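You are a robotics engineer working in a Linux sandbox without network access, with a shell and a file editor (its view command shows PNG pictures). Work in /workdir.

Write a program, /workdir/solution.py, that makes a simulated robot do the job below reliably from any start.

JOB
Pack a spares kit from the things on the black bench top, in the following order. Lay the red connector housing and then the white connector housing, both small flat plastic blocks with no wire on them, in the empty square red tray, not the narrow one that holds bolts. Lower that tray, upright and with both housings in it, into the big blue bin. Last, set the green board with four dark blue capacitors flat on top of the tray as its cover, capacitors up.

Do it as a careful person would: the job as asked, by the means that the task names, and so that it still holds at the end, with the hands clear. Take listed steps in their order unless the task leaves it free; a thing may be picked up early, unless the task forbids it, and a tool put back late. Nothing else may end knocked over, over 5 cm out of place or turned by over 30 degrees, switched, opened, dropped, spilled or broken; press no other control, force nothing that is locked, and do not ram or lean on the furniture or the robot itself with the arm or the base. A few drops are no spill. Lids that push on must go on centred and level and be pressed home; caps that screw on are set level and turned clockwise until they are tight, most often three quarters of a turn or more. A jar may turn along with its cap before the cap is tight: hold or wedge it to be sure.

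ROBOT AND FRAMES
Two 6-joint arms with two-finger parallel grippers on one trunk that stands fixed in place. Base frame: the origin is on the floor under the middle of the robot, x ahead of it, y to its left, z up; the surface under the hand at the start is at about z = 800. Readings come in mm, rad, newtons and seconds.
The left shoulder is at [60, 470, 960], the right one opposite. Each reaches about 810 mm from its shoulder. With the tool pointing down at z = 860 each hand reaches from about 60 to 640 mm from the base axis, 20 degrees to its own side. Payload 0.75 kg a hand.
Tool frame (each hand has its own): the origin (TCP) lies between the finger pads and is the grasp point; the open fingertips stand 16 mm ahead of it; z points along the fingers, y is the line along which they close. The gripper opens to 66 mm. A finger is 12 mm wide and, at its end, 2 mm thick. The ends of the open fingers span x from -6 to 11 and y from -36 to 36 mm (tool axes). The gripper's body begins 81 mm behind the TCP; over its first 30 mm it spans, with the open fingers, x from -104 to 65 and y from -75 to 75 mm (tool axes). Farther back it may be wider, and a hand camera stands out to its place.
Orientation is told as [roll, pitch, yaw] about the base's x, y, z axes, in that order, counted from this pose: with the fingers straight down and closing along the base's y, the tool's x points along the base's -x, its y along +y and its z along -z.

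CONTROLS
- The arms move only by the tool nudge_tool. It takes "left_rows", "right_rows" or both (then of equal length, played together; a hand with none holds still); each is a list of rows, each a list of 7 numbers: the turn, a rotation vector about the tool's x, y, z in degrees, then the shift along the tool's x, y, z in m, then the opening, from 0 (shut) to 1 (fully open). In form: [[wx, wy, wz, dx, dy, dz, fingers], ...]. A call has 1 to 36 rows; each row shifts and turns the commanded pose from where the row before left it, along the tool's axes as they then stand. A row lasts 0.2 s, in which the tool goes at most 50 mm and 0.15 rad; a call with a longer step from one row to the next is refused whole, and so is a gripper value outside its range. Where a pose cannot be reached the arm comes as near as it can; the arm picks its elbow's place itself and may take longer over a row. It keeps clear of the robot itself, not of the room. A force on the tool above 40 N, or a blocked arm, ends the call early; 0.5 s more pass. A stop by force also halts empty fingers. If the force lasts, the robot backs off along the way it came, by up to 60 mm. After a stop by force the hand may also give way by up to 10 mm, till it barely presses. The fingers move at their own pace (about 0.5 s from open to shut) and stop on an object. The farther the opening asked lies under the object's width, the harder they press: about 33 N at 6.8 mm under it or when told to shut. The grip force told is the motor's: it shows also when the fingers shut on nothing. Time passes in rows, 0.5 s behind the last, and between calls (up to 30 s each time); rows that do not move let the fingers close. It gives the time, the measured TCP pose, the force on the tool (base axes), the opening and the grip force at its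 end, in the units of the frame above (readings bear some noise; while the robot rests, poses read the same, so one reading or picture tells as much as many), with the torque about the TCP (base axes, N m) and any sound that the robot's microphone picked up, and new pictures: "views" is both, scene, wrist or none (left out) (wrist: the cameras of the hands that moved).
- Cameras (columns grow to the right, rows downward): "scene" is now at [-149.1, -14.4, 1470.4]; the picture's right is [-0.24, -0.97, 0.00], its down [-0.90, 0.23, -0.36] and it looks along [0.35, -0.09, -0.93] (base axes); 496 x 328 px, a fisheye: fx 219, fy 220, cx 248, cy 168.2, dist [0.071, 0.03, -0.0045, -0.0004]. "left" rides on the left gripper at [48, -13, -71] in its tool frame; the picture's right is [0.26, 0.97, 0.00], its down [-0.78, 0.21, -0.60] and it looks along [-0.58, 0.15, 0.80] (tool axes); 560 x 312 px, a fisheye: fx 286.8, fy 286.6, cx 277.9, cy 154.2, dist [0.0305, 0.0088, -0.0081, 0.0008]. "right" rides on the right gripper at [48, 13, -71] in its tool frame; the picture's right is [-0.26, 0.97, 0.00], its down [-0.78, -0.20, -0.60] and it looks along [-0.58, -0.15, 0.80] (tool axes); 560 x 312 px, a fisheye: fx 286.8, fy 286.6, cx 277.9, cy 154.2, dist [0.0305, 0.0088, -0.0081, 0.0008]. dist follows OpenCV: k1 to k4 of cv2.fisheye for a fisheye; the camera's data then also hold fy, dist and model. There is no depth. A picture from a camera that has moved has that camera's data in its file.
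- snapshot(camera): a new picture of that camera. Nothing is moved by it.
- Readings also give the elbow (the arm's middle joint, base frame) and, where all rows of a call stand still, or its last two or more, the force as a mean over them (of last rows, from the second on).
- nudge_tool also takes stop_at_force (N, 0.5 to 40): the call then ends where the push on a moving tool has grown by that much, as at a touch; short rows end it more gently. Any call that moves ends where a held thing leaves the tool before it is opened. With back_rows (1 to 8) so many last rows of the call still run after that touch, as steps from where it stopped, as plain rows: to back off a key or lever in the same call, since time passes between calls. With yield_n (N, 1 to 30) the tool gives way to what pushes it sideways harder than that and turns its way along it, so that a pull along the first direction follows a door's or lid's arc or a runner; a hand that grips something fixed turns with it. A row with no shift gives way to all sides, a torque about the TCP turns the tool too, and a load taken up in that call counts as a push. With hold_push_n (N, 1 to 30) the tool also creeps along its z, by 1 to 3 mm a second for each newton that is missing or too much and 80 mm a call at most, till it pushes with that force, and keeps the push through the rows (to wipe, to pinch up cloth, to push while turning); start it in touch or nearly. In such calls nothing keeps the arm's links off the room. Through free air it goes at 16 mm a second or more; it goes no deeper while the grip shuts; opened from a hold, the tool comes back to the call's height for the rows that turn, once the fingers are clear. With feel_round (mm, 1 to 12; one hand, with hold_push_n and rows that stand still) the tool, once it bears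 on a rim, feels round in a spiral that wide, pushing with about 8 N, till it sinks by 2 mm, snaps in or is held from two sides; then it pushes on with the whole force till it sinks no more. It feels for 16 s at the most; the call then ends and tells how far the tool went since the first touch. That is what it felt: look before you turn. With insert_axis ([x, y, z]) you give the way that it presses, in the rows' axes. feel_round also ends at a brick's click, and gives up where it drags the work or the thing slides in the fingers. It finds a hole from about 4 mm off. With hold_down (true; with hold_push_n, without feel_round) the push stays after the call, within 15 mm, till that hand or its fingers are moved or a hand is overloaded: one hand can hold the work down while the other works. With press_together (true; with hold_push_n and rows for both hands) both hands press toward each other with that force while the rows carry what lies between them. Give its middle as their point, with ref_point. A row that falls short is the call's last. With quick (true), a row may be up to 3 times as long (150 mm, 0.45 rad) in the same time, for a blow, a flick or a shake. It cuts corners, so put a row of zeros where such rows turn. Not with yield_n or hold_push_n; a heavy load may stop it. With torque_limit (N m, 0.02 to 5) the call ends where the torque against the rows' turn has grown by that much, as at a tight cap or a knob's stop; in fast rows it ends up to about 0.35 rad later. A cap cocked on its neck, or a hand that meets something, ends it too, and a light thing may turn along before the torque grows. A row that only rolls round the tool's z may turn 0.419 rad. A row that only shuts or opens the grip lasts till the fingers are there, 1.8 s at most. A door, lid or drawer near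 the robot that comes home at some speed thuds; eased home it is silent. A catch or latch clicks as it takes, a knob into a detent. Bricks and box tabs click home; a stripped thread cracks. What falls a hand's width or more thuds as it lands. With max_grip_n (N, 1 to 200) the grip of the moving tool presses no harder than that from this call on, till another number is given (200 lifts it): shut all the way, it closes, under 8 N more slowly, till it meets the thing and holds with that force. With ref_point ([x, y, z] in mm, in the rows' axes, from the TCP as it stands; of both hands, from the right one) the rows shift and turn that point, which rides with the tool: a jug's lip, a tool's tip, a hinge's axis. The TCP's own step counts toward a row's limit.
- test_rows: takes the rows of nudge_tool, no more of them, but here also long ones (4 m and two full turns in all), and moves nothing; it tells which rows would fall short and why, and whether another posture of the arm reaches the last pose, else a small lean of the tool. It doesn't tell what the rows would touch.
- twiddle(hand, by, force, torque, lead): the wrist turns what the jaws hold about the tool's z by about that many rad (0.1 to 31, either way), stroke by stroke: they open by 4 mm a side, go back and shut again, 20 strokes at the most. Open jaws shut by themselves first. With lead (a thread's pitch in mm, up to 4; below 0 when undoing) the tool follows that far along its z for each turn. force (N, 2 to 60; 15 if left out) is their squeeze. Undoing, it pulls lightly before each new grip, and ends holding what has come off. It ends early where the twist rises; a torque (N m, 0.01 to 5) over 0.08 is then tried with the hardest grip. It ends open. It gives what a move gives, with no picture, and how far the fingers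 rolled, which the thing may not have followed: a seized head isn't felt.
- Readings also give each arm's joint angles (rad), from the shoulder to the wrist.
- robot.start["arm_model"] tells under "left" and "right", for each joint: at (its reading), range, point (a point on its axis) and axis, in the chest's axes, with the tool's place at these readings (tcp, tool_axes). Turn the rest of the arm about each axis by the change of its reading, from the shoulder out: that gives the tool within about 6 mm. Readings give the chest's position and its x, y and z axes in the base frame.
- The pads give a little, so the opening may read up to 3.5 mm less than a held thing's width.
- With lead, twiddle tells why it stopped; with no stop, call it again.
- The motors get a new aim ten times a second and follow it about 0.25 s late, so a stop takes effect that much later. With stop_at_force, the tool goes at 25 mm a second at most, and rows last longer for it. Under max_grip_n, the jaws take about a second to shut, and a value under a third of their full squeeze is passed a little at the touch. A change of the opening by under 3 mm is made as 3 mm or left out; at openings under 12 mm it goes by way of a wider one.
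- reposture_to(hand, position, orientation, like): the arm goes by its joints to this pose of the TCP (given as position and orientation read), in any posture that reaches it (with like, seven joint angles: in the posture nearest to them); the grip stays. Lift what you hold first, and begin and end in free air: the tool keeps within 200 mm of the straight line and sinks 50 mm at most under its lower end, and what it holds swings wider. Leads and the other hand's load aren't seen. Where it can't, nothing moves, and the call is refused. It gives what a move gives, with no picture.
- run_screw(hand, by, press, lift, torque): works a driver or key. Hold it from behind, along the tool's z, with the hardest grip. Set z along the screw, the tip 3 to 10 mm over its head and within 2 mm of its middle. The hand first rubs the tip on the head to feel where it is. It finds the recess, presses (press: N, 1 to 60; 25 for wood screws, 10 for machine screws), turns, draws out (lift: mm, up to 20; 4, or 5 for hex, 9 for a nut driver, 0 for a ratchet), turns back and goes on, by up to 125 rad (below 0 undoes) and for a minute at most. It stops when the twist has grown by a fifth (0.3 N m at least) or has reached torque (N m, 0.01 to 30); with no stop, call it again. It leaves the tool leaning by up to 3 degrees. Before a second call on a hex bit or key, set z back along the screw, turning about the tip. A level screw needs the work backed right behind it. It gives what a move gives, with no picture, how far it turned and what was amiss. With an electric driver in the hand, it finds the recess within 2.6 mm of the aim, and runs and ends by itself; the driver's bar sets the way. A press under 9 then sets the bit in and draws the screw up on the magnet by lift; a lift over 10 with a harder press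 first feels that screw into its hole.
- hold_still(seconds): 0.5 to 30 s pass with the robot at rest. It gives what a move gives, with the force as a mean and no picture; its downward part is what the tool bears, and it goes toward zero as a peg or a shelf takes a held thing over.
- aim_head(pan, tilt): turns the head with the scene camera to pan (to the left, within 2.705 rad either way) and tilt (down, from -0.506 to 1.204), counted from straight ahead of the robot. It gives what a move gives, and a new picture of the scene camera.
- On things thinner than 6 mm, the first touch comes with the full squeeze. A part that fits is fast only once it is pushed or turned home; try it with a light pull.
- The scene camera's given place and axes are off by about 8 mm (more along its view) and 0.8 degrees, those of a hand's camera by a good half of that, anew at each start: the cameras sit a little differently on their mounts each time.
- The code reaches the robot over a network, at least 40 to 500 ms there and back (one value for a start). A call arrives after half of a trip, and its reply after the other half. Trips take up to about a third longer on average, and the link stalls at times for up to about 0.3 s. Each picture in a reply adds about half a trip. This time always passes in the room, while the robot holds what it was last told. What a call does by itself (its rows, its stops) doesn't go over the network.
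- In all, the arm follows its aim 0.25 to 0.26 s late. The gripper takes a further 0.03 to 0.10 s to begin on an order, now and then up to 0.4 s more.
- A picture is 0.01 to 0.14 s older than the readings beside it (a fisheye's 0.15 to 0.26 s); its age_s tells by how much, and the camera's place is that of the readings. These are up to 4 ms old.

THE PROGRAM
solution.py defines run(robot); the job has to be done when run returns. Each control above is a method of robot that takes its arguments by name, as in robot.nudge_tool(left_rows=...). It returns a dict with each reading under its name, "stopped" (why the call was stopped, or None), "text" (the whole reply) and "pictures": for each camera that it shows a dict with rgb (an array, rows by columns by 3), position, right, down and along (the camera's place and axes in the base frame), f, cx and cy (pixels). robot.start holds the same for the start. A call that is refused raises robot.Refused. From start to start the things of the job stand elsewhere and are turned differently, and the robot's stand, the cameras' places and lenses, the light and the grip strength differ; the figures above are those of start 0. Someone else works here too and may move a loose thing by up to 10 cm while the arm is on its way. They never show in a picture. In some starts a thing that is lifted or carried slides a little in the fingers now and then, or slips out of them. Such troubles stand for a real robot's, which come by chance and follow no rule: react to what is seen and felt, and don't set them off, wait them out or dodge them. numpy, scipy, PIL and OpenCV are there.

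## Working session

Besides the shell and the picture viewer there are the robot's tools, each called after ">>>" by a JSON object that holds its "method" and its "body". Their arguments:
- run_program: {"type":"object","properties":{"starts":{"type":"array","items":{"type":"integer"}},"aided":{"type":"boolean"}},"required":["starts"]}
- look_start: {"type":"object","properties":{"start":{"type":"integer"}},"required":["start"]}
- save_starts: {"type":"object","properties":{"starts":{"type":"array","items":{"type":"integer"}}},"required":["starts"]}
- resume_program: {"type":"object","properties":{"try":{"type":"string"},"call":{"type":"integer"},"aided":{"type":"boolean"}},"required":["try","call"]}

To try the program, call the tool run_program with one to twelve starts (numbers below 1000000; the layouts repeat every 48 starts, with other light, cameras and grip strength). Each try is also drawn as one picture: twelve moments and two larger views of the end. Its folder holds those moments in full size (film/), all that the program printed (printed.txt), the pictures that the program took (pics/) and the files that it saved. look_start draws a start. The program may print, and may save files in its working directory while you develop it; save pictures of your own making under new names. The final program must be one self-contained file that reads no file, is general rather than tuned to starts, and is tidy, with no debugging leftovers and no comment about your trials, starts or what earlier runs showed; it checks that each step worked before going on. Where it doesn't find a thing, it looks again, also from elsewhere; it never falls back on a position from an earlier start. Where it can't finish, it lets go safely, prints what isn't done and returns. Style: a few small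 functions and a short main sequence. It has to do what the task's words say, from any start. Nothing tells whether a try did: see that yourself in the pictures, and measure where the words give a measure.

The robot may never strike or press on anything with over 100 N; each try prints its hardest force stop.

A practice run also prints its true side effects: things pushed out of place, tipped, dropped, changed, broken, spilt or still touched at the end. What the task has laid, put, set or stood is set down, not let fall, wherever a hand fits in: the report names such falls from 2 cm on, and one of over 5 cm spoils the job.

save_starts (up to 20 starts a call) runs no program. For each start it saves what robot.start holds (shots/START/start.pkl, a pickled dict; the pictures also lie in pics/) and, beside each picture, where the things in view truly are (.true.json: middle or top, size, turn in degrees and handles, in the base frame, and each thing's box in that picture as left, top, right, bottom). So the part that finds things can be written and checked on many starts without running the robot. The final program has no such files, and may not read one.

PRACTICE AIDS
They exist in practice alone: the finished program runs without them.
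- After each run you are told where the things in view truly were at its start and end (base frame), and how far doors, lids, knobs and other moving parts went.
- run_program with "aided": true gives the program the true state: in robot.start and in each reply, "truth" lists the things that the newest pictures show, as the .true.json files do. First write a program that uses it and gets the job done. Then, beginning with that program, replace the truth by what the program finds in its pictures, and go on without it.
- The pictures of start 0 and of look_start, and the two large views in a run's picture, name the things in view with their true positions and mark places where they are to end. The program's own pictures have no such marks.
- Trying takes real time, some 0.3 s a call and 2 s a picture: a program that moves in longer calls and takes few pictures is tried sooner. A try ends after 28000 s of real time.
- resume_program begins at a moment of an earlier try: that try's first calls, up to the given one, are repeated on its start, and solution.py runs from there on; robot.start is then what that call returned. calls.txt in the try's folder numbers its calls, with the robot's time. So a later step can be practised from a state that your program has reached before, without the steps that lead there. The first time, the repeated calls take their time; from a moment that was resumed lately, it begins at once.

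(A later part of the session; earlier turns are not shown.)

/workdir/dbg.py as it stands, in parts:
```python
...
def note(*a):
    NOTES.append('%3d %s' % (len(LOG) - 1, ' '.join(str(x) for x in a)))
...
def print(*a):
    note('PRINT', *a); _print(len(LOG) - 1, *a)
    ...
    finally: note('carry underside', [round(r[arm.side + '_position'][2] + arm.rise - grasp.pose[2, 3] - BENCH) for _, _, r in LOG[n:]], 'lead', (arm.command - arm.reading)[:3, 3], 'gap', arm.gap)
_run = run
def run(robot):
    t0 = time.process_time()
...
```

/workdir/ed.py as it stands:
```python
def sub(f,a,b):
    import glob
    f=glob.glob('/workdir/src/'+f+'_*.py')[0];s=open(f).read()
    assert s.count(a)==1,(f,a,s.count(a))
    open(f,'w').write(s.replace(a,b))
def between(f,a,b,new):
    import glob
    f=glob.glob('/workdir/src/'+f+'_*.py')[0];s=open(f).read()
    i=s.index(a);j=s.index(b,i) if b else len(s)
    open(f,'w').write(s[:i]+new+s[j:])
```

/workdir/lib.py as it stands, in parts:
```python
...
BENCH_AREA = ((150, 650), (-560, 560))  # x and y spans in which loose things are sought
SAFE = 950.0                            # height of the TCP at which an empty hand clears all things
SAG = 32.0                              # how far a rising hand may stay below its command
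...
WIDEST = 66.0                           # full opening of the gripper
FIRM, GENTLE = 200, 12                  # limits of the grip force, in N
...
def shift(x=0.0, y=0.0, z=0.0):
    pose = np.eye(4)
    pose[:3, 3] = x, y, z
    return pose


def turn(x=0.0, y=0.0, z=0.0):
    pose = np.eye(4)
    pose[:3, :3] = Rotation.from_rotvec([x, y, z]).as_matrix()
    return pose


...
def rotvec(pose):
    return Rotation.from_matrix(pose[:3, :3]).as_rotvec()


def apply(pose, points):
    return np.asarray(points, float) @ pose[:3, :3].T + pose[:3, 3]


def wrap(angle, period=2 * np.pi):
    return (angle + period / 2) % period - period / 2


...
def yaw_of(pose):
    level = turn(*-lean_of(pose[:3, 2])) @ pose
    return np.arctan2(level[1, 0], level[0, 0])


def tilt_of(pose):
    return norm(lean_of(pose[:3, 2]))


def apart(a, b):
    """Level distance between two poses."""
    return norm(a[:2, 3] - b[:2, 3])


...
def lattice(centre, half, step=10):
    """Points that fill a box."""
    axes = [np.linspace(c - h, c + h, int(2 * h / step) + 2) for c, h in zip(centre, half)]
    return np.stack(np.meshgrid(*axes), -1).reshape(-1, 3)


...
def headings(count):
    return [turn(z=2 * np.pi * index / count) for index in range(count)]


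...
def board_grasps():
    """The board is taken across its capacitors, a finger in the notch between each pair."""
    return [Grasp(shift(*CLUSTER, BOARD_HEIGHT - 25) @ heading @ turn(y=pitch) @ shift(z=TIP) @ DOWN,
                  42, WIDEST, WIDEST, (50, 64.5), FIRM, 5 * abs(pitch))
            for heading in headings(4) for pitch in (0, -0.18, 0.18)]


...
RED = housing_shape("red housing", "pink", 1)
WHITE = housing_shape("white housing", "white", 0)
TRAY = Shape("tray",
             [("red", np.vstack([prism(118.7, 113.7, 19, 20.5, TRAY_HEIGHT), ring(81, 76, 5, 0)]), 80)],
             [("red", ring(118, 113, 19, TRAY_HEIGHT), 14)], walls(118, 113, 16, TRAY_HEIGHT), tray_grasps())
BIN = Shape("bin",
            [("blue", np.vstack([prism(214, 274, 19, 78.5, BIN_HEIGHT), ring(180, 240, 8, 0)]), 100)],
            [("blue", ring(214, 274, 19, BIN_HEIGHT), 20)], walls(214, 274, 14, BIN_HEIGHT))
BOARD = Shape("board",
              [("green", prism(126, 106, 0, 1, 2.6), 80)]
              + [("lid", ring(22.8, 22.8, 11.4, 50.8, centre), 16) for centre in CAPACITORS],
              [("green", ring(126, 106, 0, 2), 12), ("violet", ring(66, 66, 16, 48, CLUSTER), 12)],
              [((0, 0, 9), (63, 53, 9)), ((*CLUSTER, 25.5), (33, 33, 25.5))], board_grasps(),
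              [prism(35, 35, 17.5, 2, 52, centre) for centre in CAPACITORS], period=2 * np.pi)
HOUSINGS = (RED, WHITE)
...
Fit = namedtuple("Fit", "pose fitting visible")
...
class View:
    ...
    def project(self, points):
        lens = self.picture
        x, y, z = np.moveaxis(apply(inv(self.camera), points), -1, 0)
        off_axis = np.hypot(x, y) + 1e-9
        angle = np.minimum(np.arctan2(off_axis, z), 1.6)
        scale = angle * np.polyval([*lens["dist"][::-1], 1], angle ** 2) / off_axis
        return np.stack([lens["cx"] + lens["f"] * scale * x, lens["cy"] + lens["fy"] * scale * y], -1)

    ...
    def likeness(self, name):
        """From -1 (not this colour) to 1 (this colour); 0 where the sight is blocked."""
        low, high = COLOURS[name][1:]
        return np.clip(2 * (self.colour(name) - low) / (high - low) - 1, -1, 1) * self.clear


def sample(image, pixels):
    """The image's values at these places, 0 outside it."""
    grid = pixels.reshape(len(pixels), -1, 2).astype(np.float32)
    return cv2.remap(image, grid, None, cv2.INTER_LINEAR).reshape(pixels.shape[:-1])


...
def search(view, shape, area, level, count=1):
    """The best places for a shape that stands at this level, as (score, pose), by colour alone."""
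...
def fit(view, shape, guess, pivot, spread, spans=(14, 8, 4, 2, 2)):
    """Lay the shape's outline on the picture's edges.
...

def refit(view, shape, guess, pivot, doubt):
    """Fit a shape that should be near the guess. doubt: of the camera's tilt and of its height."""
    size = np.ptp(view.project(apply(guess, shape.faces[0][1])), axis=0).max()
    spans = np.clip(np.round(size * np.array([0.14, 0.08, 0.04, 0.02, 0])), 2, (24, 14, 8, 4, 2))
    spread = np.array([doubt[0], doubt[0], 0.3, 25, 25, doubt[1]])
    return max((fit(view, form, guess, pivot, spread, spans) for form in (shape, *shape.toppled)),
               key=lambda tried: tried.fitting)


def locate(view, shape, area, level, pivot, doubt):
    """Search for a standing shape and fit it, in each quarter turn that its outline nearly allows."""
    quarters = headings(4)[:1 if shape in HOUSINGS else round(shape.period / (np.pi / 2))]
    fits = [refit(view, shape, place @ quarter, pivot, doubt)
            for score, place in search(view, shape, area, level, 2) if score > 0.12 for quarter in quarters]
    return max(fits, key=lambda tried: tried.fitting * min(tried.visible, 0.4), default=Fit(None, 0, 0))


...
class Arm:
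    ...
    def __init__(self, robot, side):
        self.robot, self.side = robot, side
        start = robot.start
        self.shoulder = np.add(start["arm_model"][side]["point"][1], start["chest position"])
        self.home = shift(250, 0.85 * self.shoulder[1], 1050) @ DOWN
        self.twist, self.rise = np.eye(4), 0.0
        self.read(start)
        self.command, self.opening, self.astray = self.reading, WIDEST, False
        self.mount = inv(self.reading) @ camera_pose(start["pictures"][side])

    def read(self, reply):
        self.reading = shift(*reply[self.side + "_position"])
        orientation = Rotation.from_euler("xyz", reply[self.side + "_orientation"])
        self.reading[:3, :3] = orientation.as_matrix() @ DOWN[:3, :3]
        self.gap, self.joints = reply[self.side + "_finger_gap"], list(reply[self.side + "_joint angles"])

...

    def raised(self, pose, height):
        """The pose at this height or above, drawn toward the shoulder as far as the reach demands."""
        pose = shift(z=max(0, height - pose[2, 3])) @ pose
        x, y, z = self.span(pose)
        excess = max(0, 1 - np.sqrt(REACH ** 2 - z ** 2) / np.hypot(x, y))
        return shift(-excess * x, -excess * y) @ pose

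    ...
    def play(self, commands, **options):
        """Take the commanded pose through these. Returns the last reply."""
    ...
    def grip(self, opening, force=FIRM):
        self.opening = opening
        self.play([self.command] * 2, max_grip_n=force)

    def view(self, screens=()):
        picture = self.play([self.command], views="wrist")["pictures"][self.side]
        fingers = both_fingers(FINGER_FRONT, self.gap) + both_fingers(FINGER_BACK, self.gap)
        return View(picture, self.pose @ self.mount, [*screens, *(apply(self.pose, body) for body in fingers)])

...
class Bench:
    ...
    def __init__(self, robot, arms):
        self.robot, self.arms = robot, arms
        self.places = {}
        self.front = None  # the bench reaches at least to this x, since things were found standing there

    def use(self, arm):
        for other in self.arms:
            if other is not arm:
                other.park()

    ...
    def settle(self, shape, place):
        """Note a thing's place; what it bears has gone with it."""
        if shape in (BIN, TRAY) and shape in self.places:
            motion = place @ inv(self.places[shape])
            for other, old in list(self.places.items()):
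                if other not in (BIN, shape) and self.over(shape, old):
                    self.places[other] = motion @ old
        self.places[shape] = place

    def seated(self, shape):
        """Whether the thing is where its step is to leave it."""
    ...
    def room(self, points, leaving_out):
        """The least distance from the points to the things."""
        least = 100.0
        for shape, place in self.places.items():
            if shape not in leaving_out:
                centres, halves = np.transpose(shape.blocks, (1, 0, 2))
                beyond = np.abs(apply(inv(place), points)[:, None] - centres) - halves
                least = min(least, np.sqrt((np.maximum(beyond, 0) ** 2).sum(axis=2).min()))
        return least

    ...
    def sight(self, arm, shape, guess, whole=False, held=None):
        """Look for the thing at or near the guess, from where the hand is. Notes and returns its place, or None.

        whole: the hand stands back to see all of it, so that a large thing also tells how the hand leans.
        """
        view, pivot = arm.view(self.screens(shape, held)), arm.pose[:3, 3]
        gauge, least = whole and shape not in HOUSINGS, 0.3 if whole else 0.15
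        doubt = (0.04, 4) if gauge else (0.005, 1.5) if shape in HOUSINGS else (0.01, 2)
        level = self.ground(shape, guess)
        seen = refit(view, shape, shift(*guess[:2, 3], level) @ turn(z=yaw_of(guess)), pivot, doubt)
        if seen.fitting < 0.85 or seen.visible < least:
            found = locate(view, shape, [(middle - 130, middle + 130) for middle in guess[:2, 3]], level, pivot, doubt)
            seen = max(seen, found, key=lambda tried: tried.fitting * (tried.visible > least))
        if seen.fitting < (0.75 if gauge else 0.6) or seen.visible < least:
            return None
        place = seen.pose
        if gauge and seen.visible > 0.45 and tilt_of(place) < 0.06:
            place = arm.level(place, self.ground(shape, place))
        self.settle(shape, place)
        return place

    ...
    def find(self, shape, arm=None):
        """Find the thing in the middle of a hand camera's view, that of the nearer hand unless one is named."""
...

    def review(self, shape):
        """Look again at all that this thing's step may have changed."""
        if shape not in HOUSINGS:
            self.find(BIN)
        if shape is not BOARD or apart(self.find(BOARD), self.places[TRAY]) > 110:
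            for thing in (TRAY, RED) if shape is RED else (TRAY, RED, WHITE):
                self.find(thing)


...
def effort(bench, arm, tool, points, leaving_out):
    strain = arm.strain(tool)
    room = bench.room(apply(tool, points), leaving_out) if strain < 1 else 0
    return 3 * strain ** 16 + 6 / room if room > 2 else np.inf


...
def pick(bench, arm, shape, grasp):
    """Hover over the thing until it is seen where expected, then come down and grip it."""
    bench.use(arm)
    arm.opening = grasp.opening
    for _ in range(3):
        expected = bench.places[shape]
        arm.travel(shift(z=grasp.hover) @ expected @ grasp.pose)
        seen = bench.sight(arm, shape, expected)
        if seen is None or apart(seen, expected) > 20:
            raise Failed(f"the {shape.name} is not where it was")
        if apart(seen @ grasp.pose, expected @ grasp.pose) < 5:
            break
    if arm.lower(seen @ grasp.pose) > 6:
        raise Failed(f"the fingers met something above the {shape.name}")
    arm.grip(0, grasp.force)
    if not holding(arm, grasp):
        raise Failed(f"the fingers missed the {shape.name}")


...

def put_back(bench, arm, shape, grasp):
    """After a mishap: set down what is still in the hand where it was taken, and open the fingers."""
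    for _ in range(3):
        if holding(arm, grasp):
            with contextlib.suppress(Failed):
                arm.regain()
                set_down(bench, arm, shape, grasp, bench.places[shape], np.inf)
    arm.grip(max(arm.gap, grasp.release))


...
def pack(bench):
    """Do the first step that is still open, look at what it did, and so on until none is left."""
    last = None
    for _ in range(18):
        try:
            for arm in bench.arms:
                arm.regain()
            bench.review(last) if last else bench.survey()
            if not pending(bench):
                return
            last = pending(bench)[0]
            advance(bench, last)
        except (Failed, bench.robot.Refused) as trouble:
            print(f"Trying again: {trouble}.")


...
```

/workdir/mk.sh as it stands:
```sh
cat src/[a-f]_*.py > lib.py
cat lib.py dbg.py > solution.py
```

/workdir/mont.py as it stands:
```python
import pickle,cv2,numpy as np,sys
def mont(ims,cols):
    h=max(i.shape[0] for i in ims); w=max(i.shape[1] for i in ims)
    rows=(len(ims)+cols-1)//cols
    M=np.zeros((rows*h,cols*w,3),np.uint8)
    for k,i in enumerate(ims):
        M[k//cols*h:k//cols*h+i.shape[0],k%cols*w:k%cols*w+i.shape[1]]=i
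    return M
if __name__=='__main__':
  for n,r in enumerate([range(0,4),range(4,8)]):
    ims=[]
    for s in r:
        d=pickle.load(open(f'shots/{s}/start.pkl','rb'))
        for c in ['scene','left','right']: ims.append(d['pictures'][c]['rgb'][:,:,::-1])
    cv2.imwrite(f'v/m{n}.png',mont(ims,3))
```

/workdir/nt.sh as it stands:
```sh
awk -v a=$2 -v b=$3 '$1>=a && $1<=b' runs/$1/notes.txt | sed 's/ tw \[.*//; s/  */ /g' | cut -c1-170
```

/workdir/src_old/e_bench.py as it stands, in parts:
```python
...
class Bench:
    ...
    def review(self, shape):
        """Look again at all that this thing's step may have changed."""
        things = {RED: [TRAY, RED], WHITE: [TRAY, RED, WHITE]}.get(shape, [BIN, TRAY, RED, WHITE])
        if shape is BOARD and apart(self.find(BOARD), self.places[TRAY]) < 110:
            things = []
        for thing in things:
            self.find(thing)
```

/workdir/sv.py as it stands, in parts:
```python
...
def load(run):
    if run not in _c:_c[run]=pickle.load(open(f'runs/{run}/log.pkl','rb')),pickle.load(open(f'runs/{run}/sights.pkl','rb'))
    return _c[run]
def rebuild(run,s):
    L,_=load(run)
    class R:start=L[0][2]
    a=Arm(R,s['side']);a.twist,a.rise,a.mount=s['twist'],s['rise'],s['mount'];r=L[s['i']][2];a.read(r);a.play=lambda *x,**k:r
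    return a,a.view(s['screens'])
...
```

```bash
cd /workdir; cat sv.py | head -50; python3 - <<'E'
import pickle,cv2,numpy as np
ims=[]
for s in (18,7,8,9,11,13,14,15,17):
    L=pickle.load(open(f'runs/014_start{s}/log.pkl','rb'))
    S=pickle.load(open(f'runs/014_start{s}/sights.pkl','rb'))
    i=S[-1]['i']; im=L[i][2]['pictures'][S[-1]['side']]['rgb'][:230,130:430]
    im=cv2.resize(im,None,fx=1.3,fy=1.3,interpolation=cv2.INTER_CUBIC)[:,:,::-1].copy(); cv2.putText(im,str(s),(5,20),0,.7,(0,255,255),2); ims.append(im)
cv2.imwrite('v/b.png',np.vstack([np.hstack(ims[k:k+3]) for k in (0,3,6)]))
E
```

```text
"""sv.py RUN:idx[,idx] ... [z=zoom] [c=cols]: draw the best fit of these sights"""
from lib import *
import pickle,sys
from mont import mont
SH={s.name:s for s in (RED,WHITE,TRAY,BIN,BOARD)}
_c={}
def load(run):
    if run not in _c:_c[run]=pickle.load(open(f'runs/{run}/log.pkl','rb')),pickle.load(open(f'runs/{run}/sights.pkl','rb'))
    return _c[run]
def rebuild(run,s):
    L,_=load(run)
    class R:start=L[0][2]
    a=Arm(R,s['side']);a.twist,a.rise,a.mount=s['twist'],s['rise'],s['mount'];r=L[s['i']][2];a.read(r);a.play=lambda *x,**k:r
    return a,a.view(s['screens'])
def draw(v,shape,pose,zoom=1,crop=None,tag=''):
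    im=v.picture['rgb'][:,:,::-1].copy();im[v.clear<.5]=im[v.clear<.5]*.6+(50,50,0)
    im=cv2.resize(im,None,fx=zoom,fy=zoom,interpolation=cv2.INTER_CUBIC)
    if pose is not None:
        pts,edges,normals,st=match_edges(v,shape,pose,2)
        if len(pts):
            u=v.project(apply(pose,pts));ok=(st>10)&(np.abs(((u-edges)*normals).sum(1))<1.2)
            for p,o in zip(u,ok):cv2.circle(im,tuple(((p+.5)*zoom-.5).round().astype(int)),1 if zoom<3 else 1,(0,255,0) if o else (0,255,255),-1)
        if crop:
            c=((v.project(pose[:3,3])+.5)*zoom).astype(int);im=cv2.getRectSubPix(im,(crop,crop),tuple(map(float,c)))
    cv2.putText(im,tag,(4,14),0,.5,(0,255,255),1);return im
if __name__=='__main__':
    o=dict(a.split('=') for a in sys.argv[1:] if '=' in a);z=float(o.get('z',1));ims=[]
    for a in sys.argv[1:]:
        if '=' in a:continue
        run,idx=a.split(':')
        for i in map(int,idx.split(',')):
            s=[s for s in load(run)[1] if s['i']==i][0];arm,v=rebuild(run,s);b=max(s['fits'],key=lambda f:f[1]*(f[2]>s['least']))
            ims.append(draw(v,SH[s['shape']],b[0],z,int(o.get('crop',0)),f'{run[-6:]} {i} {s["shape"]} {b[1]:.2f}'))
    cv2.imwrite('v/a.png',mont(ims,int(o.get('c',3))))
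```

View /workdir/v/b.png

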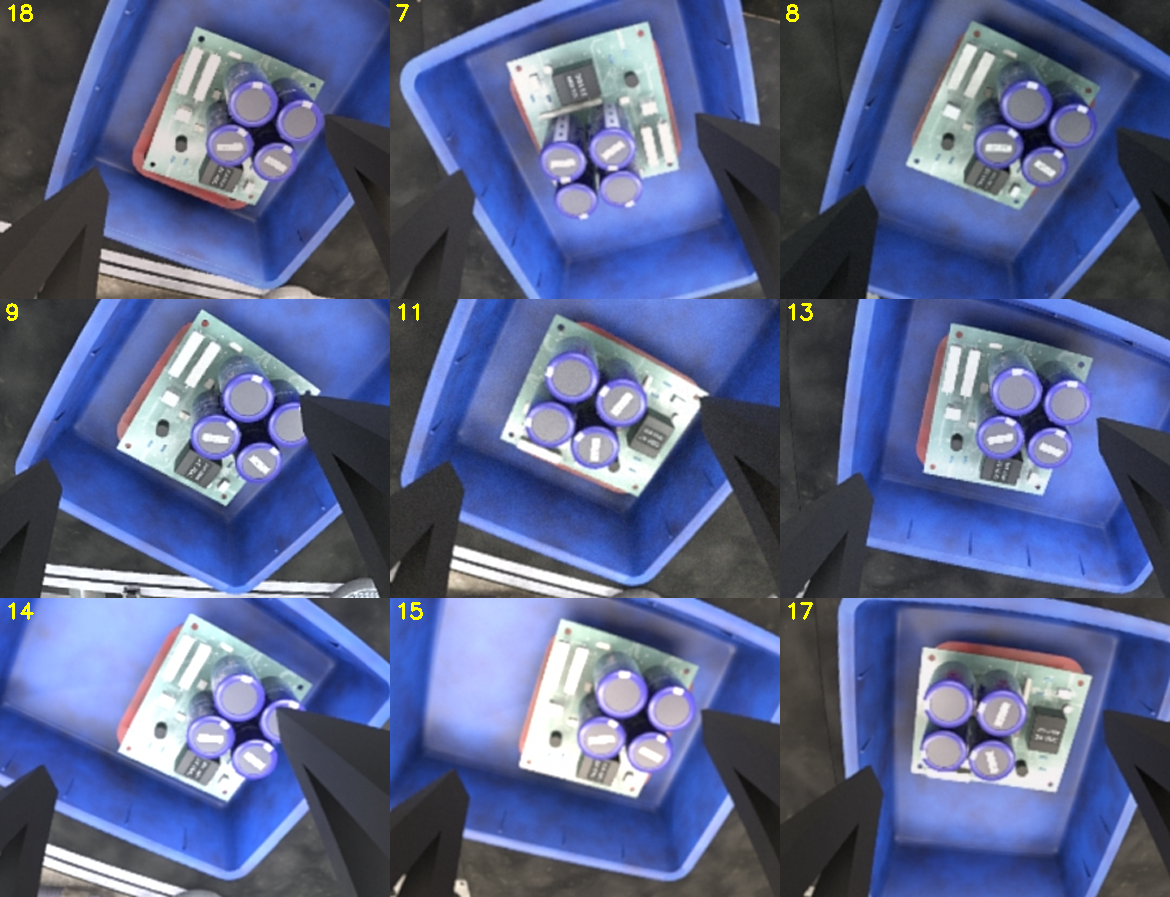

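```bash
cd /workdir; cat > tr.py <<'E'
import pickle,sys
L=pickle.load(open(f'runs/{sys.argv[1]}/log.pkl','rb'))
a,b=int(sys.argv[2]),int(sys.argv[3]); names=sys.argv[4:]
last=None
for i,(n,k,r) in enumerate(L):
    T=[(t['name'][:5],[round(c) for c in t['centre']],round(t['yaw']),t.get('tilt')) for t in r.get('truth',[]) if 'centre' in t and any(m in t['name'] for m in names)]
    if T!=last and a<=i<=b: print(i,*T)
    last=T
E
sh nt.sh 014_start18 40 70; python3 tr.py 014_start18 44 90 "connector"; python3 sv.py 014_start18:76,91 c=2
```

```text
 41 lower l from [-1.5 0.1 24.1] to [-0.2 1.3 0.1] lead [ 0.3 -3. 4.5] calls 3 stretch 422
 42 grip 0 gap 12.9 force 31.9
 44 carry underside [38, 58] lead [ 3.5 -4.3 8.5] gap 12.7
 45 sight l tray r0 first 0.95/0.54 best 0.95/0.54 at [455.9 -7.6 801.1] yaw 82.1 tilt 2.8 moved 7.2 err [-0.1 -1.6] 0.1
 46 carry underside [56] lead [ 4.3 -6.7 9.8] gap 12.7
 53 lower l from [-1. 2.2 26.2] to [ 2.1 -2.1 2.8] lead [-0.3 -1.5 -4.9] calls 6 stretch 519
 54 grip 22 gap 21.9 force 0.1
 58 sight r tray r130 first 0.97/1.00 best 0.97/1.00 at [457.2 -15.4 803.7] yaw 81.3 tilt 6.8 moved 7.8 err [ 1.2 -9.4] -0.7
 60 sight r red h r130 first 1.00/1.00 best 1.00/1.00 at [469.3 -28.9 803.9] yaw 128.2 tilt 0.0 moved 2.2 err [ 2.3 -6.9] 1.2
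 62 sight r white r130 first 1.00/1.00 best 1.00/1.00 at [ 236.9 -109.9 800. ] yaw 88.9 tilt 0.0 moved 0.7 err [ 6.9 -9.9] 0.9
 62 PICK left white housing grasp [19] lean 34 open 34 t 123.3
 66 sight l white r0 first 0.28/1.00 best 1.00/1.00 at [ 230. -101.9 802.6] yaw 88.0 tilt 0.2 moved 10.6 err [ 0. -1.9] -0.0
 70 sight l white r0 first 1.00/1.00 best 1.00/1.00 at [ 229.5 -101.5 802.7] yaw 87.8 tilt 0.1 moved 0.7 err [-0.5 -1.5] -0.2
44 ('conne', [430, 20, 861], -54, 0) ('conne', [230, -100, 804], 88, 0) ('red c', [456, -6, 811], 172, 0) ('sleev', [612, 139, 803], 162, 0)
45 ('conne', [430, 20, 861], -54, 0) ('conne', [230, -100, 804], 88, 0) ('red c', [456, -6, 811], 172, 0) ('sleev', [612, 139, 803], 162, 0) ('first', [260, -638, 1009], -117, 106) ('first', [277, -685, 1054], -136, 145)
46 ('conne', [460, -13, 859], -53, 0) ('conne', [230, -100, 804], 88, 0) ('red c', [456, -6, 811], 172, 0) ('sleev', [612, 139, 803], 162, 0) ('first', [260, -638, 1009], -117, 106) ('first', [277, -685, 1054], -136, 145)
47 ('conne', [464, -18, 832], -53, 0) ('conne', [230, -100, 804], 88, 0) ('red c', [456, -6, 811], 172, 0) ('sleev', [612, 139, 803], 162, 0) ('first', [260, -638, 1009], -117, 106) ('first', [277, -685, 1054], -136, 145)
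48 ('conne', [464, -18, 819], -52, 0) ('conne', [230, -100, 804], 88, 0) ('red c', [456, -6, 811], 172, 0) ('sleev', [612, 139, 803], 162, 0) ('first', [260, -638, 1009], -117, 106) ('first', [277, -685, 1054], -136, 145)
49 ('conne', [464, -18, 809], -53, 0) ('conne', [230, -100, 804], 88, 0) ('red c', [456, -6, 811], 172, 0) ('sleev', [612, 139, 803], 162, 0) ('first', [260, -638, 1009], -117, 106) ('first', [277, -685, 1054], -136, 145)
50 ('conne', [465, -19, 809], -53, 0) ('conne', [230, -100, 804], 88, 0) ('red c', [456, -6, 811], 172, 0) ('sleev', [612, 139, 803], 162, 0) ('first', [260, -638, 1009], -117, 106) ('first', [277, -685, 1054], -136, 145)
51 ('conne', [465, -20, 809], -53, 0) ('conne', [230, -100, 804], 88, 0) ('red c', [456, -6, 811], 172, 0) ('sleev', [612, 139, 803], 162, 0) ('first', [260, -638, 1009], -117, 106) ('first', [277, -685, 1054], -136, 145)
52 ('conne', [466, -21, 809], -53, 1) ('conne', [230, -100, 804], 88, 0) ('red c', [456, -6, 811], 172, 0) ('sleev', [612, 139, 803], 162, 0) ('first', [260, -638, 1009], -117, 106) ('first', [277, -685, 1054], -136, 145)
53 ('conne', [467, -22, 809], -53, 1) ('conne', [230, -100, 804], 88, 0) ('red c', [456, -6, 811], 172, 0) ('sleev', [612, 139, 803], 162, 0) ('first', [260, -638, 1009], -117, 106) ('first', [277, -685, 1054], -136, 145)
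54 ('conne', [467, -22, 808], -53, 0) ('conne', [230, -100, 804], 88, 0) ('red c', [456, -6, 811], 172, 0) ('sleev', [612, 139, 803], 162, 0) ('first', [260, -638, 1009], -117, 106) ('first', [277, -685, 1054], -136, 145)
56 ('conne', [467, -22, 808], -53, 0) ('conne', [230, -100, 804], 88, 0) ('red c', [456, -6, 811], 172, 0) ('first', [260, -638, 1009], -117, 106) ('first', [277, -685, 1054], -136, 145)
57 ('conne', [467, -22, 808], -53, 0) ('conne', [230, -100, 804], 88, 0) ('red c', [456, -6, 811], 172, 0) ('sleev', [612, 139, 803], 162, 0)
61 ('conne', [467, -22, 808], -53, 0) ('conne', [230, -100, 804], 88, 0) ('red c', [456, -6, 811], 172, 0)
63 ('conne', [467, -22, 808], -53, 0) ('conne', [230, -100, 804], 88, 0) ('red c', [456, -6, 811], 172, 0) ('first', [260, -638, 1009], -117, 106) ('first', [277, -685, 1054], -136, 145)
65 ('conne', [467, -22, 808], -53, 0) ('conne', [230, -100, 804], 88, 0) ('red c', [456, -6, 811], 172, 0) ('first', [260, -638, 1009], -117, 106) ('first', [277, -685, 1054], -136, 145) ('sleev', [612, 139, 803], 162, 0)
66 ('conne', [467, -22, 808], -53, 0) ('conne', [230, -100, 804], 88, 0) ('red c', [456, -6, 811], 172, 0) ('sleev', [612, 139, 803], 162, 0)
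67 ('conne', [467, -22, 808], -53, 0) ('conne', [230, -100, 804], 88, 0) ('red c', [456, -6, 811], 172, 0)
69 ('conne', [467, -22, 808], -53, 0) ('conne', [230, -100, 804], 88, 0) ('red c', [456, -6, 811], 172, 0) ('sleev', [612, 139, 803], 162, 0)
73 ('conne', [467, -22, 808], -53, 0) ('conne', [231, -100, 805], 88, 1) ('red c', [456, -6, 811], 172, 0) ('sleev', [612, 139, 803], 162, 0)
74 ('conne', [467, -22, 808], -53, 0) ('conne', [231, -100, 833], 89, 3) ('red c', [456, -6, 811], 172, 0) ('sleev', [612, 139, 803], 162, 0)
75 ('conne', [467, -22, 808], -53, 0) ('conne', [436, 58, 851], 97, 3) ('red c', [456, -6, 811], 172, 0) ('sleev', [612, 139, 803], 162, 0)
76 ('conne', [467, -22, 808], -53, 0) ('conne', [436, 57, 851], 97, 3) ('red c', [456, -6, 811], 172, 0) ('sleev', [612, 139, 803], 162, 0)
77 ('conne', [467, -22, 808], -53, 0) ('conne', [450, -21, 858], 142, 1) ('red c', [456, -6, 811], 172, 0) ('sleev', [612, 139, 803], 162, 0)
78 ('conne', [467, -22, 808], -53, 0) ('conne', [451, -24, 831], 142, 1) ('red c', [456, -6, 811], 172, 0) ('sleev', [612, 139, 803], 162, 0)
79 ('conne', [467, -22, 808], -53, 0) ('conne', [451, -23, 818], 142, 1) ('red c', [456, -6, 811], 172, 0) ('sleev', [612, 139, 803], 162, 0)
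80 ('conne', [469, -26, 808], -53, 2) ('conne', [454, -26, 817], 142, 1) ('red c', [456, -6, 811], 172, 0) ('sleev', [612, 139, 803], 162, 0)
81 ('conne', [471, -29, 808], -53, 4) ('conne', [455, -30, 817], 142, 2) ('red c', [456, -6, 811], 172, 0) ('sleev', [612, 139, 803], 162, 0)
82 ('conne', [472, -30, 808], -53, 0) ('conne', [454, -29, 808], 127, 0) ('red c', [456, -6, 811], 172, 0) ('sleev', [612, 139, 803], 162, 0)
87 ('conne', [472, -30, 808], -53, 0) ('conne', [454, -29, 808], 127, 0) ('red c', [456, -6, 811], 172, 0)
88 ('conne', [472, -30, 808], -53, 0) ('conne', [454, -29, 808], 127, 0) ('red c', [456, -6, 811], 172, 0) ('sleev', [612, 139, 803], 162, 0) ('curre', [819, -214, 1022], -105, 84)
89 ('conne', [472, -30, 808], -53, 0) ('conne', [454, -29, 808], 127, 0) ('red c', [456, -6, 811], 172, 0) ('sleev', [612, 139, 803], 162, 0)
```

View /workdir/v/a.png

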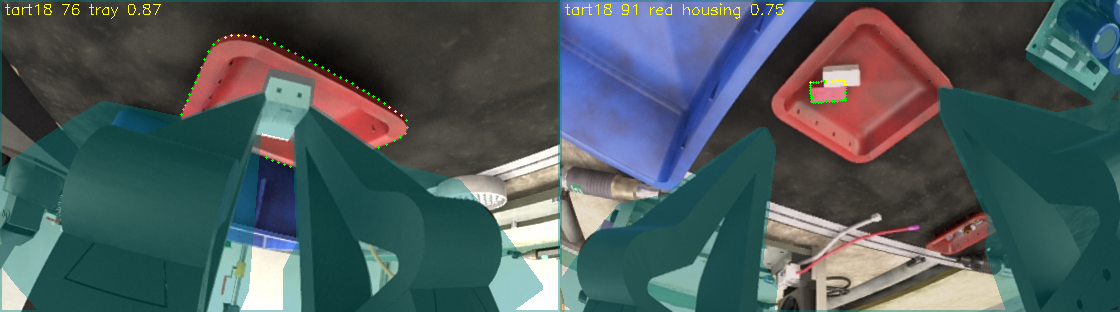

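```bash
cd /workdir; python3 sv.py 014_start18:93,97 c=2; grep -h "sight . tray r130" runs/014_*/notes.txt | grep -v NONE | awk '{for(i=1;i<=NF;i++) if($i=="tilt") t=$(i+1); if(t>0) print}' | cut -c1-140;  grep "sight . tray" runs/014_start18/notes.txt | head -5 | cut -c1-150; grep -c NONE runs/014_*/notes.txt | tr '\n' ' '
```

```text
 17 sight l tray r130 first 1.00/0.90 best 1.00/0.90 at [479.7 -91.2 797.4] yaw 56.2 tilt 6.0 moved 23.8 err [ 7.7 -6.2] 3.2 tw [-4.5  3.6  
 26 sight r tray r130 first 0.94/0.96 best 0.94/0.96 at [475.  -92.  806.5] yaw 50.7 tilt 7.0 moved 4.7 err [ 3. -7.] -2.3 tw [ 2.5 -1.1 -3.
 55 sight r tray r130 first 0.89/1.00 best 0.89/1.00 at [473.9 -91.2 806.8] yaw 51.8 tilt 6.5 moved 2.8 err [ 1.9 -6.2] -1.2 tw [ 2.5 -1.1 -
 17 sight l tray r130 first 0.93/0.93 best 0.93/0.93 at [458.8  -3.8 802.9] yaw 83.3 tilt 7.3 moved 18.7 err [2.8 2.2] 1.3 tw [-0.5 -0.5  1.
 26 sight r tray r130 first 0.97/1.00 best 0.97/1.00 at [456.2 -14.8 802.4] yaw 81.0 tilt 5.6 moved 11.3 err [ 0.2 -8.8] -1.0 tw [ 2.  -1.8 
 58 sight r tray r130 first 0.97/1.00 best 0.97/1.00 at [457.2 -15.4 803.7] yaw 81.3 tilt 6.8 moved 7.8 err [ 1.2 -9.4] -0.7 tw [ 2.  -1.8  
 17 sight l tray r130 first 0.93/0.93 best 0.93/0.93 at [458.8  -3.8 802.9] yaw 83.3 tilt 7.3 moved 18.7 err [2.8 2.2] 1.3 tw [-0.5 -0.5  1.3] 0.7
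 26 sight r tray r130 first 0.97/1.00 best 0.97/1.00 at [456.2 -14.8 802.4] yaw 81.0 tilt 5.6 moved 11.3 err [ 0.2 -8.8] -1.0 tw [ 2.  -1.8  3.9] -1.4
 45 sight l tray r0 first 0.95/0.54 best 0.95/0.54 at [455.9  -7.6 801.1] yaw 82.1 tilt 2.8 moved 7.2 err [-0.1 -1.6] 0.1 tw [-0.5 -0.5  1.3] 0.7
 58 sight r tray r130 first 0.97/1.00 best 0.97/1.00 at [457.2 -15.4 803.7] yaw 81.3 tilt 6.8 moved 7.8 err [ 1.2 -9.4] -0.7 tw [ 2.  -1.8  3.9] -1.4
 76 sight l tray r0 first 0.77/0.66 best 0.87/0.68 at [455.6  -7.9 802.4] yaw 171.9 tilt 1.4 moved 7.7 err [-0.4 -1.9] -0.1 tw [-0.5 -0.5  1.3] 0.7
runs/014_start10/notes.txt:0 runs/014_start11/notes.txt:2 runs/014_start13/notes.txt:0 runs/014_start14/notes.txt:0 runs/014_start15/notes.txt:0 runs/014_start16/notes.txt:0 runs/014_start17/notes.txt:2 runs/014_start18/notes.txt:1 runs/014_start19/notes.txt:0 runs/014_start7/notes.txt:0 runs/014_start8/notes.txt:0 runs/014_start9/notes.txt:0 
```

View /workdir/v/a.png

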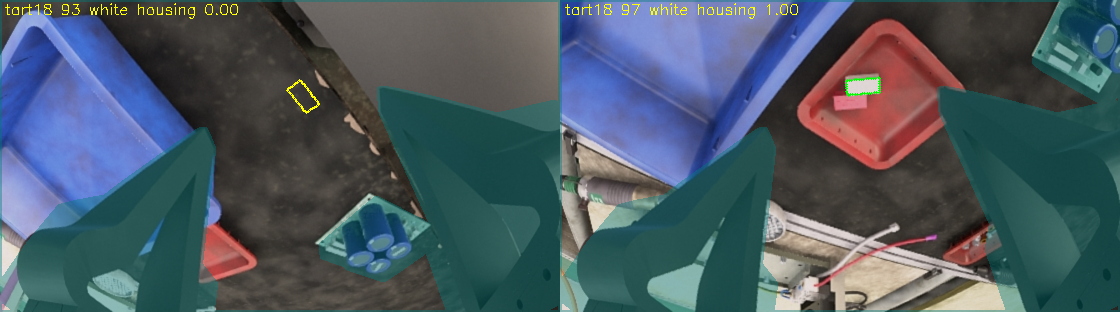

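```bash
cd /workdir; grep -h "sight . \(white\|red h\) r0" runs/01[0-4]_*/notes.txt | grep -v NONE | awk '{for(i=1;i<=NF;i++) if($i=="best") print $(i+1)}' | cut -d/ -f2 | sort | uniq -c | awk '{printf "%s:%s ",$2,$1}'; rm -rf src_old; cp -r src src_old; cat ed.py; cat > /tmp/e1.py <<'E'
from ed import *
sub('a', '''SAFE = 950.0 ''', '''PLINTH = (184.0, 840.0)                 # x and z of the edge of the robot's own base, which the hands shun
SAFE = 950.0 ''')
sub('b', "42, WIDEST, WIDEST, (50, 64.5), FIRM, 5 * abs(pitch))", "42, WIDEST, WIDEST, (50, 64.5), FIRM, 10 * abs(pitch))")
sub('c', '''def refit(view, shape, guess, pivot, doubt):''', '''def merit(tried):
    """An outline that fits only when tilted is likely that of a thing turned another way."""
    return tried.fitting - tilt_of(tried.pose)


def refit(view, shape, guess, pivot, doubt):''')
sub('c', '''    return max((fit(view, form, guess, pivot, spread, spans) for form in (shape, *shape.toppled)),
               key=lambda tried: tried.fitting)
''', '''    return max((fit(view, form, guess, pivot, spread, spans) for form in (shape, *shape.toppled)), key=merit)
''')
between('c', '''def locate(''', '''THE_END''', '') if False else None
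sub('c', '''    quarters = headings(4)[:1 if shape in HOUSINGS else round(shape.period / (np.pi / 2))]
    fits = [refit(view, shape, place @ quarter, pivot, doubt)
            for score, place in search(view, shape, area, level, 2) if score > 0.12 for quarter in quarters]
    return max(fits, key=lambda tried: tried.fitting * min(tried.visible, 0.4), default=Fit(None, 0, 0))
''', '''    quarters, enough = (1, 0.9) if shape in HOUSINGS else (round(shape.period / (np.pi / 2)), 0.4)
    fits = [refit(view, shape, place @ quarter, pivot, doubt)
            for score, place in search(view, shape, area, level, 2) if score > 0.12
            for quarter in headings(4)[:quarters]]
    return max(fits, key=lambda tried: merit(tried) * min(tried.visible, enough), default=Fit(np.eye(4), 0, 0))


def overhang(view, board):
    """How far the tray lies off the middle of the board on it, by the red that shows round the board."""
    plane = lattice((0, 0, 0), (100, 100, 0), step=1)
    red = plane[sample(view.likeness("red"), view.project(apply(board, plane.reshape(400, -1, 3)))).ravel() > 0, :2]
    if len(red) < 30:
        return np.zeros(2)
    low, high = np.percentile(red, (1, 99), axis=0)
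    return np.maximum(high - TRAY.size[:2] / 2, 0) + np.minimum(low + TRAY.size[:2] / 2, 0)
''')
sub('d', '''        self.twist, self.rise = np.eye(4), 0.0
''', '''        self.twist, self.rise = np.eye(4), 0.0
        self.setbacks = []
''')
sub('d', '''    def raised(self, pose, height):''', '''    def misgiving(self, pose):
        """How like the pose is to those in which something has gone wrong."""
        return sum(max(0, 1.5 - 3 * norm(rotvec(inv(pose) @ bad))) for bad in self.setbacks if apart(pose, bad) < 30)

    def raised(self, pose, height):''')
sub('d', '''        self.opening = opening
        self.play([self.command] * 2''', '''        self.opening = min(opening, WIDEST)
        self.play([self.command] * 2''')
sub('e', '''        self.places = {}
''', '''        self.places = {}
        self.busy = None   # the arm that is over the bench
''')
sub('e', '''    def use(self, arm):
''', '''    def use(self, arm):
        self.busy = arm
''')
sub('e', '''        """Note a thing's place; what it bears has gone with it."""
        if shape in (BIN, TRAY) and shape in self.places:
            motion = place @ inv(self.places[shape])
''', '''        """Note a thing's place; what it bears has gone with it, by the least turn that its outline allows."""
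        if shape in (BIN, TRAY) and shape in self.places:
            before = self.places[shape]
            turned = turn(z=wrap(yaw_of(place) - yaw_of(before), np.pi / 2))
            motion = shift(*place[:3, 3]) @ turned @ shift(*-before[:3, 3])
''')
sub('e', '''        """The least distance from the points to the things."""
        least = 100.0
''', '''        """The least distance from the points to the things and the robot's base."""
        least = min(100.0, norm(np.maximum(points[:, ::2] - PLINTH, 0), axis=1).min())
''')
sub('e', '''        gauge, least = whole and shape not in HOUSINGS, 0.3 if whole else 0.15
''', '''        gauge = whole and shape not in HOUSINGS
        least = 0.3 if gauge else 0.65 if shape in HOUSINGS else 0.15
''')
sub('e', "        if seen.fitting < 0.85 or seen.visible < least:", "        if merit(seen) < (0.93 if gauge else 0.82) or seen.visible < least:")
sub('e', "key=lambda tried: tried.fitting * (tried.visible > least))", "key=lambda tried: merit(tried) * (tried.visible > least))")
sub('e', '''        place = seen.pose
''', '''        place = seen.pose @ turn(z=shape.period * round((yaw_of(guess) - yaw_of(seen.pose)) / shape.period))
''')
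sub('e', '''        if shape is not BOARD or apart(self.find(BOARD), self.places[TRAY]) > 110:
            for thing in (TRAY, RED) if shape is RED else (TRAY, RED, WHITE):
                self.find(thing)
''', '''        if shape is BOARD and apart(self.find(BOARD), self.places[TRAY]) < 110:
            self.peek()
            return
        self.find(TRAY)
        for housing in HOUSINGS[:1 if shape is RED else 2]:
            if self.sight(self.busy, housing, self.places[housing], whole=True) is None:
                self.find(housing)
''')
sub('e', '''    def review(self, shape):''', '''    def peek(self):
        """If the board lies on the tray, see whether the tray has stayed under it."""
        board, tray = self.places[BOARD], self.places[TRAY]
        if self.seated(BOARD):
            middle = apply(board, (*overhang(self.busy.view(), board), 0))
            self.settle(TRAY, shift(*(middle - tray[:3, 3])[:2]) @ tray)
            self.places[BOARD] = board

    def review(self, shape):''')
sub('f', "    return 3 * strain ** 16 + 6 / room if room > 2 else np.inf", "    return 3 * strain ** 16 + 6 / room + arm.misgiving(tool) if room > 2 else np.inf")
sub('f', "        if seen is None or apart(seen, expected) > 20:", "        if seen is None or apart(seen, expected) > 26 or abs(yaw_of(inv(expected) @ seen)) > 0.3:")
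sub('f', '''        put_back(bench, arm, shape, grasp)
        raise
''', '''        arm.setbacks.append(arm.pose)
        put_back(bench, arm, shape, grasp)
        raise
''')
E
PYTHONPATH=. python3 /tmp/e1.py; sh mk.sh; cat t_plan.py
```

```text
0.70:2 0.72:2 0.75:4 0.78:2 0.80:1 0.97:2 1.00:110 def sub(f,a,b):
    import glob
    f=glob.glob('/workdir/src/'+f+'_*.py')[0];s=open(f).read()
    assert s.count(a)==1,(f,a,s.count(a))
    open(f,'w').write(s.replace(a,b))
def between(f,a,b,new):
    import glob
    f=glob.glob('/workdir/src/'+f+'_*.py')[0];s=open(f).read()
    i=s.index(a);j=s.index(b,i) if b else len(s)
    open(f,'w').write(s[:i]+new+s[j:])
from lib import *
import pickle,json,glob,time,sys
np.set_printoptions(suppress=True,precision=0)
for s in range(int(sys.argv[1]),int(sys.argv[2])):
    st=pickle.load(open(f'shots/{s}/start.pkl','rb'))
    T=json.load(open(glob.glob(f'shots/{s}/pics/*scene.true.json')[0]))
    class R:start=st
    arms=[Arm(R,'left'),Arm(R,'right')];b=Bench(R,arms)
    T=T if isinstance(T,list) else T['things']
    def P(t):return shift(*t['centre'][:2],800)@turn(z=np.radians(t['yaw']))
    g=lambda n:[t for t in T if t['name']==n and 'centre' in t]
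    try:
        h=g('connector housing')
        b.places={BIN:P(g('blue rework bin')[0]),TRAY:P(g('red connector tray')[0]),BOARD:P(g('capacitor board')[0]),RED:P(h[0]),WHITE:P(h[1])}
    except IndexError:print(s,'missing');continue
    b.front=min(p[0,3]-q.size[1]/3 for q,p in b.places.items())
    o=['f%d'%b.front];t0=time.time()
    for _ in range(9):
        if not pending(b):break
        sh=pending(b)[0];p=plan_move(b,sh,b.places[sh],seats(b,sh));rel=p.effort==np.inf
        if rel:p=plan_relay(b,sh,seats(b,sh))
        if p.effort==np.inf:o.append('NOPLAN '+sh.name);break
        o.append('%s%s:%s %.1f l%.0f o%d s%d/%d%s'%(sh.name[:2],'~' if rel else '',p.arm.side[0],p.effort,np.degrees(tilt_of(p.grasp.pose@DOWN)),p.grasp.opening,norm(p.arm.span(b.places[sh]@p.grasp.pose)),norm(p.arm.span(p.goal@p.grasp.pose)),p.goal[:2,3] if rel else ''))
        b.settle(sh,p.goal)
    print(s,'%.0fs'%(time.time()-t0),' | '.join(x for x in o if '~' in x or x[:2] in('bo','NO') or x[0]=='f'))
```

```bash
cd /workdir; grep -c "misgiving\|overhang\|PLINTH\|merit" src/*.py; cat > /tmp/e2.py <<'E'
from ed import *
sub('e', '''        gauge = whole and shape not in HOUSINGS
        least = 0.3 if gauge else 0.65 if shape in HOUSINGS else 0.15
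''', '''        gauge = whole and shape not in HOUSINGS
        least = (0.5 if shape in HOUSINGS else 0.15) + 0.15 * whole
''')
sub('c', '''    plane = lattice((0, 0, 0), (100, 100, 0), step=1)
    red = plane[sample(view.likeness("red"), view.project(apply(board, plane.reshape(400, -1, 3)))).ravel() > 0, :2]
''', '''    plane = np.mgrid[-100:101, -100:101, :1].T[0]
    red = plane[sample(view.likeness("red"), view.project(apply(board, plane))) > 0, :2]
''')
E
PYTHONPATH=. python3 /tmp/e2.py; sh mk.sh; cat > t_over.py <<'E'
from sv import *
import glob
np.set_printoptions(suppress=True,precision=1)
for d in sorted(glob.glob('runs/'+sys.argv[1]+'_*')):
    run=d[5:]; L,S=load(run); s=S[-1]
    if s['shape']!='board': continue
    a,v=rebuild(run,s); T={t['name']:t for t in L[s['i']][2]['truth'] if 'centre' in t}
    b,t=T['capacitor board'],T.get('red connector tray')
    true=apply(turn(z=-np.radians(b['yaw'])),np.subtract(t['centre'],b['centre']))[:2] if t else None
    print(run,overhang(v,s['place']),true,t and round(np.degrees(wrap(np.radians(b['yaw']-t['yaw']),np.pi)))); _c={}
E
python3 t_over.py 014; python3 t_over.py 010
```

```text
src/a_geom.py:1
src/b_shapes.py:0
src/c_vision.py:4
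src/d_arm.py:1
src/e_bench.py:4
src/f_job.py:1
014_start11 [0. 0.] [ 3.1 -0.7] 1
014_start13 [ 0.  -5.1] [ 1.2 -3.9] 2
014_start14 [ 0.  -7.1] [ 1.3 -3.9] 1
014_start15 [ 0.  -3.1] [0. 0.] 1
014_start17 [0.  6.1] [1.6 4.2] -2
014_start18 [14.6 -8.1] [14.2 -4.3] 5
014_start19 [0.  1.1] [-0.5  3.6] 1
014_start7 [ 0. -1.] [0. 0.] -2
014_start8 [0. 0.] [-3.6  0.6] 1
014_start9 [ 0.  -4.1] [ 2.7 -3.1] 2
010_start0 [0.  3.1] [-0.9  1.1] 1
010_start11 [0. 0.] [ 0.1 -1. ] 1
010_start12 [-5.6  0. ] [-5.5  1.8] 0
010_start13 [ 0.  -4.1] [ 0. -2.] 3
010_start2 [0.  3.1] [2.8 1.6] 0
010_start3 [ 0.  -5.1] [ 0.2 -3.6] 2
010_start5 [ 0.  -7.1] [ 2.2 -4.5] 3
010_start6 [ 0.  -4.1] [ 1. -2.] 2Traceback (most recent call last):
  File "/workdir/t_over.py", line 8, in <module>
    b,t=T['capacitor board'],T.get('red connector tray')
        ~^^^^^^^^^^^^^^^^^^^
KeyError: 'capacitor board'
```

```bash
cd /workdir; (python3 t_plan.py 0 16 > /tmp/p1.txt &  python3 t_plan.py 16 32 > /tmp/p2.txt; wait); cat /tmp/p1.txt /tmp/p2.txt
```

```text
0 12s f278 | re~:l 6.2 l13 o34 s391/516[378.  20.] | bo~:l 4.9 l0 o66 s490/547[338.  20.] | bo:r 1.7 l0 o66 s545/354
1 7s f270 | tr~:l 3.0 l21 o26 s512/491[390. -40.] | bo~:l 4.4 l0 o66 s330/543[330.  20.] | bo:r 1.6 l0 o66 s541/337
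2 3s f212 | bo~:l 3.0 l0 o66 s356/526[292.  20.] | bo:r 1.1 l0 o66 s524/370
3 2s f278 | bo~:l 4.7 l0 o66 s283/547[339.  20.] | bo:r 1.7 l0 o66 s545/400
4 2s f247 | bo~:l 3.9 l0 o66 s475/543[328. -20.] | bo:r 1.2 l0 o66 s530/351
5 2s f313 | bo~:l 6.7 l0 o66 s438/548[373.  40.] | bo:r 3.6 l10 o66 s547/421
6 2s f289 | bo~:l 5.2 l0 o66 s413/553[350.  20.] | bo:r 2.0 l0 o66 s550/371
7 3s f285 | bo~:l 5.7 l0 o66 s521/550[346.  20.] | bo:r 1.9 l0 o66 s548/296
8 8s f213 | tr~:l 2.2 l21 o26 s417/466[314. -40.] | bo~:l 3.1 l0 o66 s377/527[294.  20.] | bo:r 1.1 l0 o66 s524/336
9 2s f304 | bo~:l 6.3 l0 o66 s414/560[364.  20.] | bo:r 2.6 l0 o66 s558/488
10 3s f214 | bo~:l 3.1 l0 o66 s322/527[294.  20.] | bo:r 1.2 l0 o66 s524/464
11 7s f243 | tr~:l 4.4 l21 o26 s519/407[323.  40.] | bo~:l 4.4 l0 o66 s336/513[303.  40.] | bo:r 2.2 l0 o66 s546/492
12 2s f277 | bo~:l 4.6 l0 o66 s364/547[338.  20.] | bo:r 1.7 l0 o66 s544/297
13 2s f263 | bo~:l 4.7 l0 o66 s516/540[324.  20.] | bo:r 1.4 l0 o66 s538/323
14 2s f256 | bo~:l 5.5 l0 o66 s431/502[316.  60.] | bo:r 3.6 l0 o66 s570/493
15 2s f259 | bo~:l 4.1 l0 o66 s405/538[320.  20.] | bo:r 1.4 l0 o66 s536/321
16 2s f207 | bo~:l 3.2 l0 o66 s312/534[307. -20.] | bo:r 1.0 l0 o66 s521/366
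17 2s f341 | bo~:l 8.3 l0 o66 s400/564[402.   0.] | bo:r 3.9 l10 o66 s552/349
18 3s f225 | bo~:l 3.9 l0 o66 s422/505[285.  40.] | bo:r 1.9 l0 o66 s539/494
19 3s f244 | bo~:l 3.9 l0 o66 s372/514[304.  40.] | bo:r 1.9 l0 o66 s547/324
20 3s f210 | bo~:l 3.0 l0 o66 s330/525[290.  20.] | bo:r 1.1 l0 o66 s523/379
21 3s f286 | bo~:l 5.0 l0 o66 s359/551[346.  20.] | bo:r 1.9 l0 o66 s549/318
22 3s f255 | bo~:l 4.0 l0 o66 s415/536[316.  20.] | bo:r 1.4 l0 o66 s534/320
23 2s f253 | bo~:l 3.9 l0 o66 s314/535[313.  20.] | bo:r 1.4 l0 o66 s533/435
24 3s f253 | bo~:l 4.1 l0 o66 s440/535[313.  20.] | bo:r 1.5 l0 o66 s533/487
25 2s f278 | bo~:l 4.7 l0 o66 s374/547[339.  20.] | bo:r 1.7 l0 o66 s545/334
26 3s f235 | bo~:l 3.7 l0 o66 s368/536[315.  20.] | bo:r 1.6 l0 o66 s534/498
27 2s f266 | bo~:l 4.7 l0 o66 s394/541[327.  20.] | bo:r 1.9 l0 o66 s539/504
28 3s f206 | bo~:l 4.2 l0 o66 s540/534[306. -20.] | bo:r 0.9 l0 o66 s520/325
29 3s f220 | bo~:l 3.1 l0 o66 s407/530[301.  20.] | bo:r 1.2 l0 o66 s527/387
30 3s f260 | bo~:l 4.6 l0 o66 s448/539[320.  20.] | bo:r 1.9 l0 o66 s536/510
31 3s f295 | bo~:l 5.6 l0 o66 s313/556[356.  20.] | bo:r 2.2 l0 o66 s553/447
```

```bash
cd /workdir; cat > /tmp/e3.py <<'E'
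from ed import *
sub('e', "        if self.seated(BOARD):\n", "        if apart(board, tray) < 30:\n")
sub('c', '''    low, high = np.percentile(red, (1, 99), axis=0)
    return np.maximum(high - TRAY.size[:2] / 2, 0) + np.minimum(low + TRAY.size[:2] / 2, 0)
''', '''    (low, high), half = np.percentile(red, (1, 99), axis=0), TRAY.size[:2] / 2 + 1
    return np.maximum(high - half, 0) + np.minimum(low + half, 0)
''')
E
PYTHONPATH=. python3 /tmp/e3.py; python3 - <<'E'
s=open('dbg.py').read()
s=s.replace("_run = run\n","""_overhang = overhang
def overhang(*a):
    o = _overhang(*a); note('overhang', o); return o
_run = run
""")
open('dbg.py','w').write(s)
E
sh mk.sh; cat > summ.py <<'E'
"""summ.py PREFIX: end state and troubles of aided runs"""
import pickle,glob,sys,re,numpy as np
for d in sorted(glob.glob('runs/'+sys.argv[1]+'_*'),key=lambda d:int(d.split('start')[1])):
    N=open(d+'/notes.txt').read().split('\n')
    print(d[5:],N[-2].strip(),'|',' '.join(' '.join(l.split()[1:]) for l in N if 'overhang' in l),'|','; '.join(l.split()[0]+l.split('PRINT')[1].replace('Trying again: ','')[:60] for l in N if 'PRINT' in l),'| NONE',[int(l.split()[0]) for l in N if 'NONE' in l], 'TRACE' if any('Traceback' in l for l in N) else '')
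E
```

```text
(no output)
```

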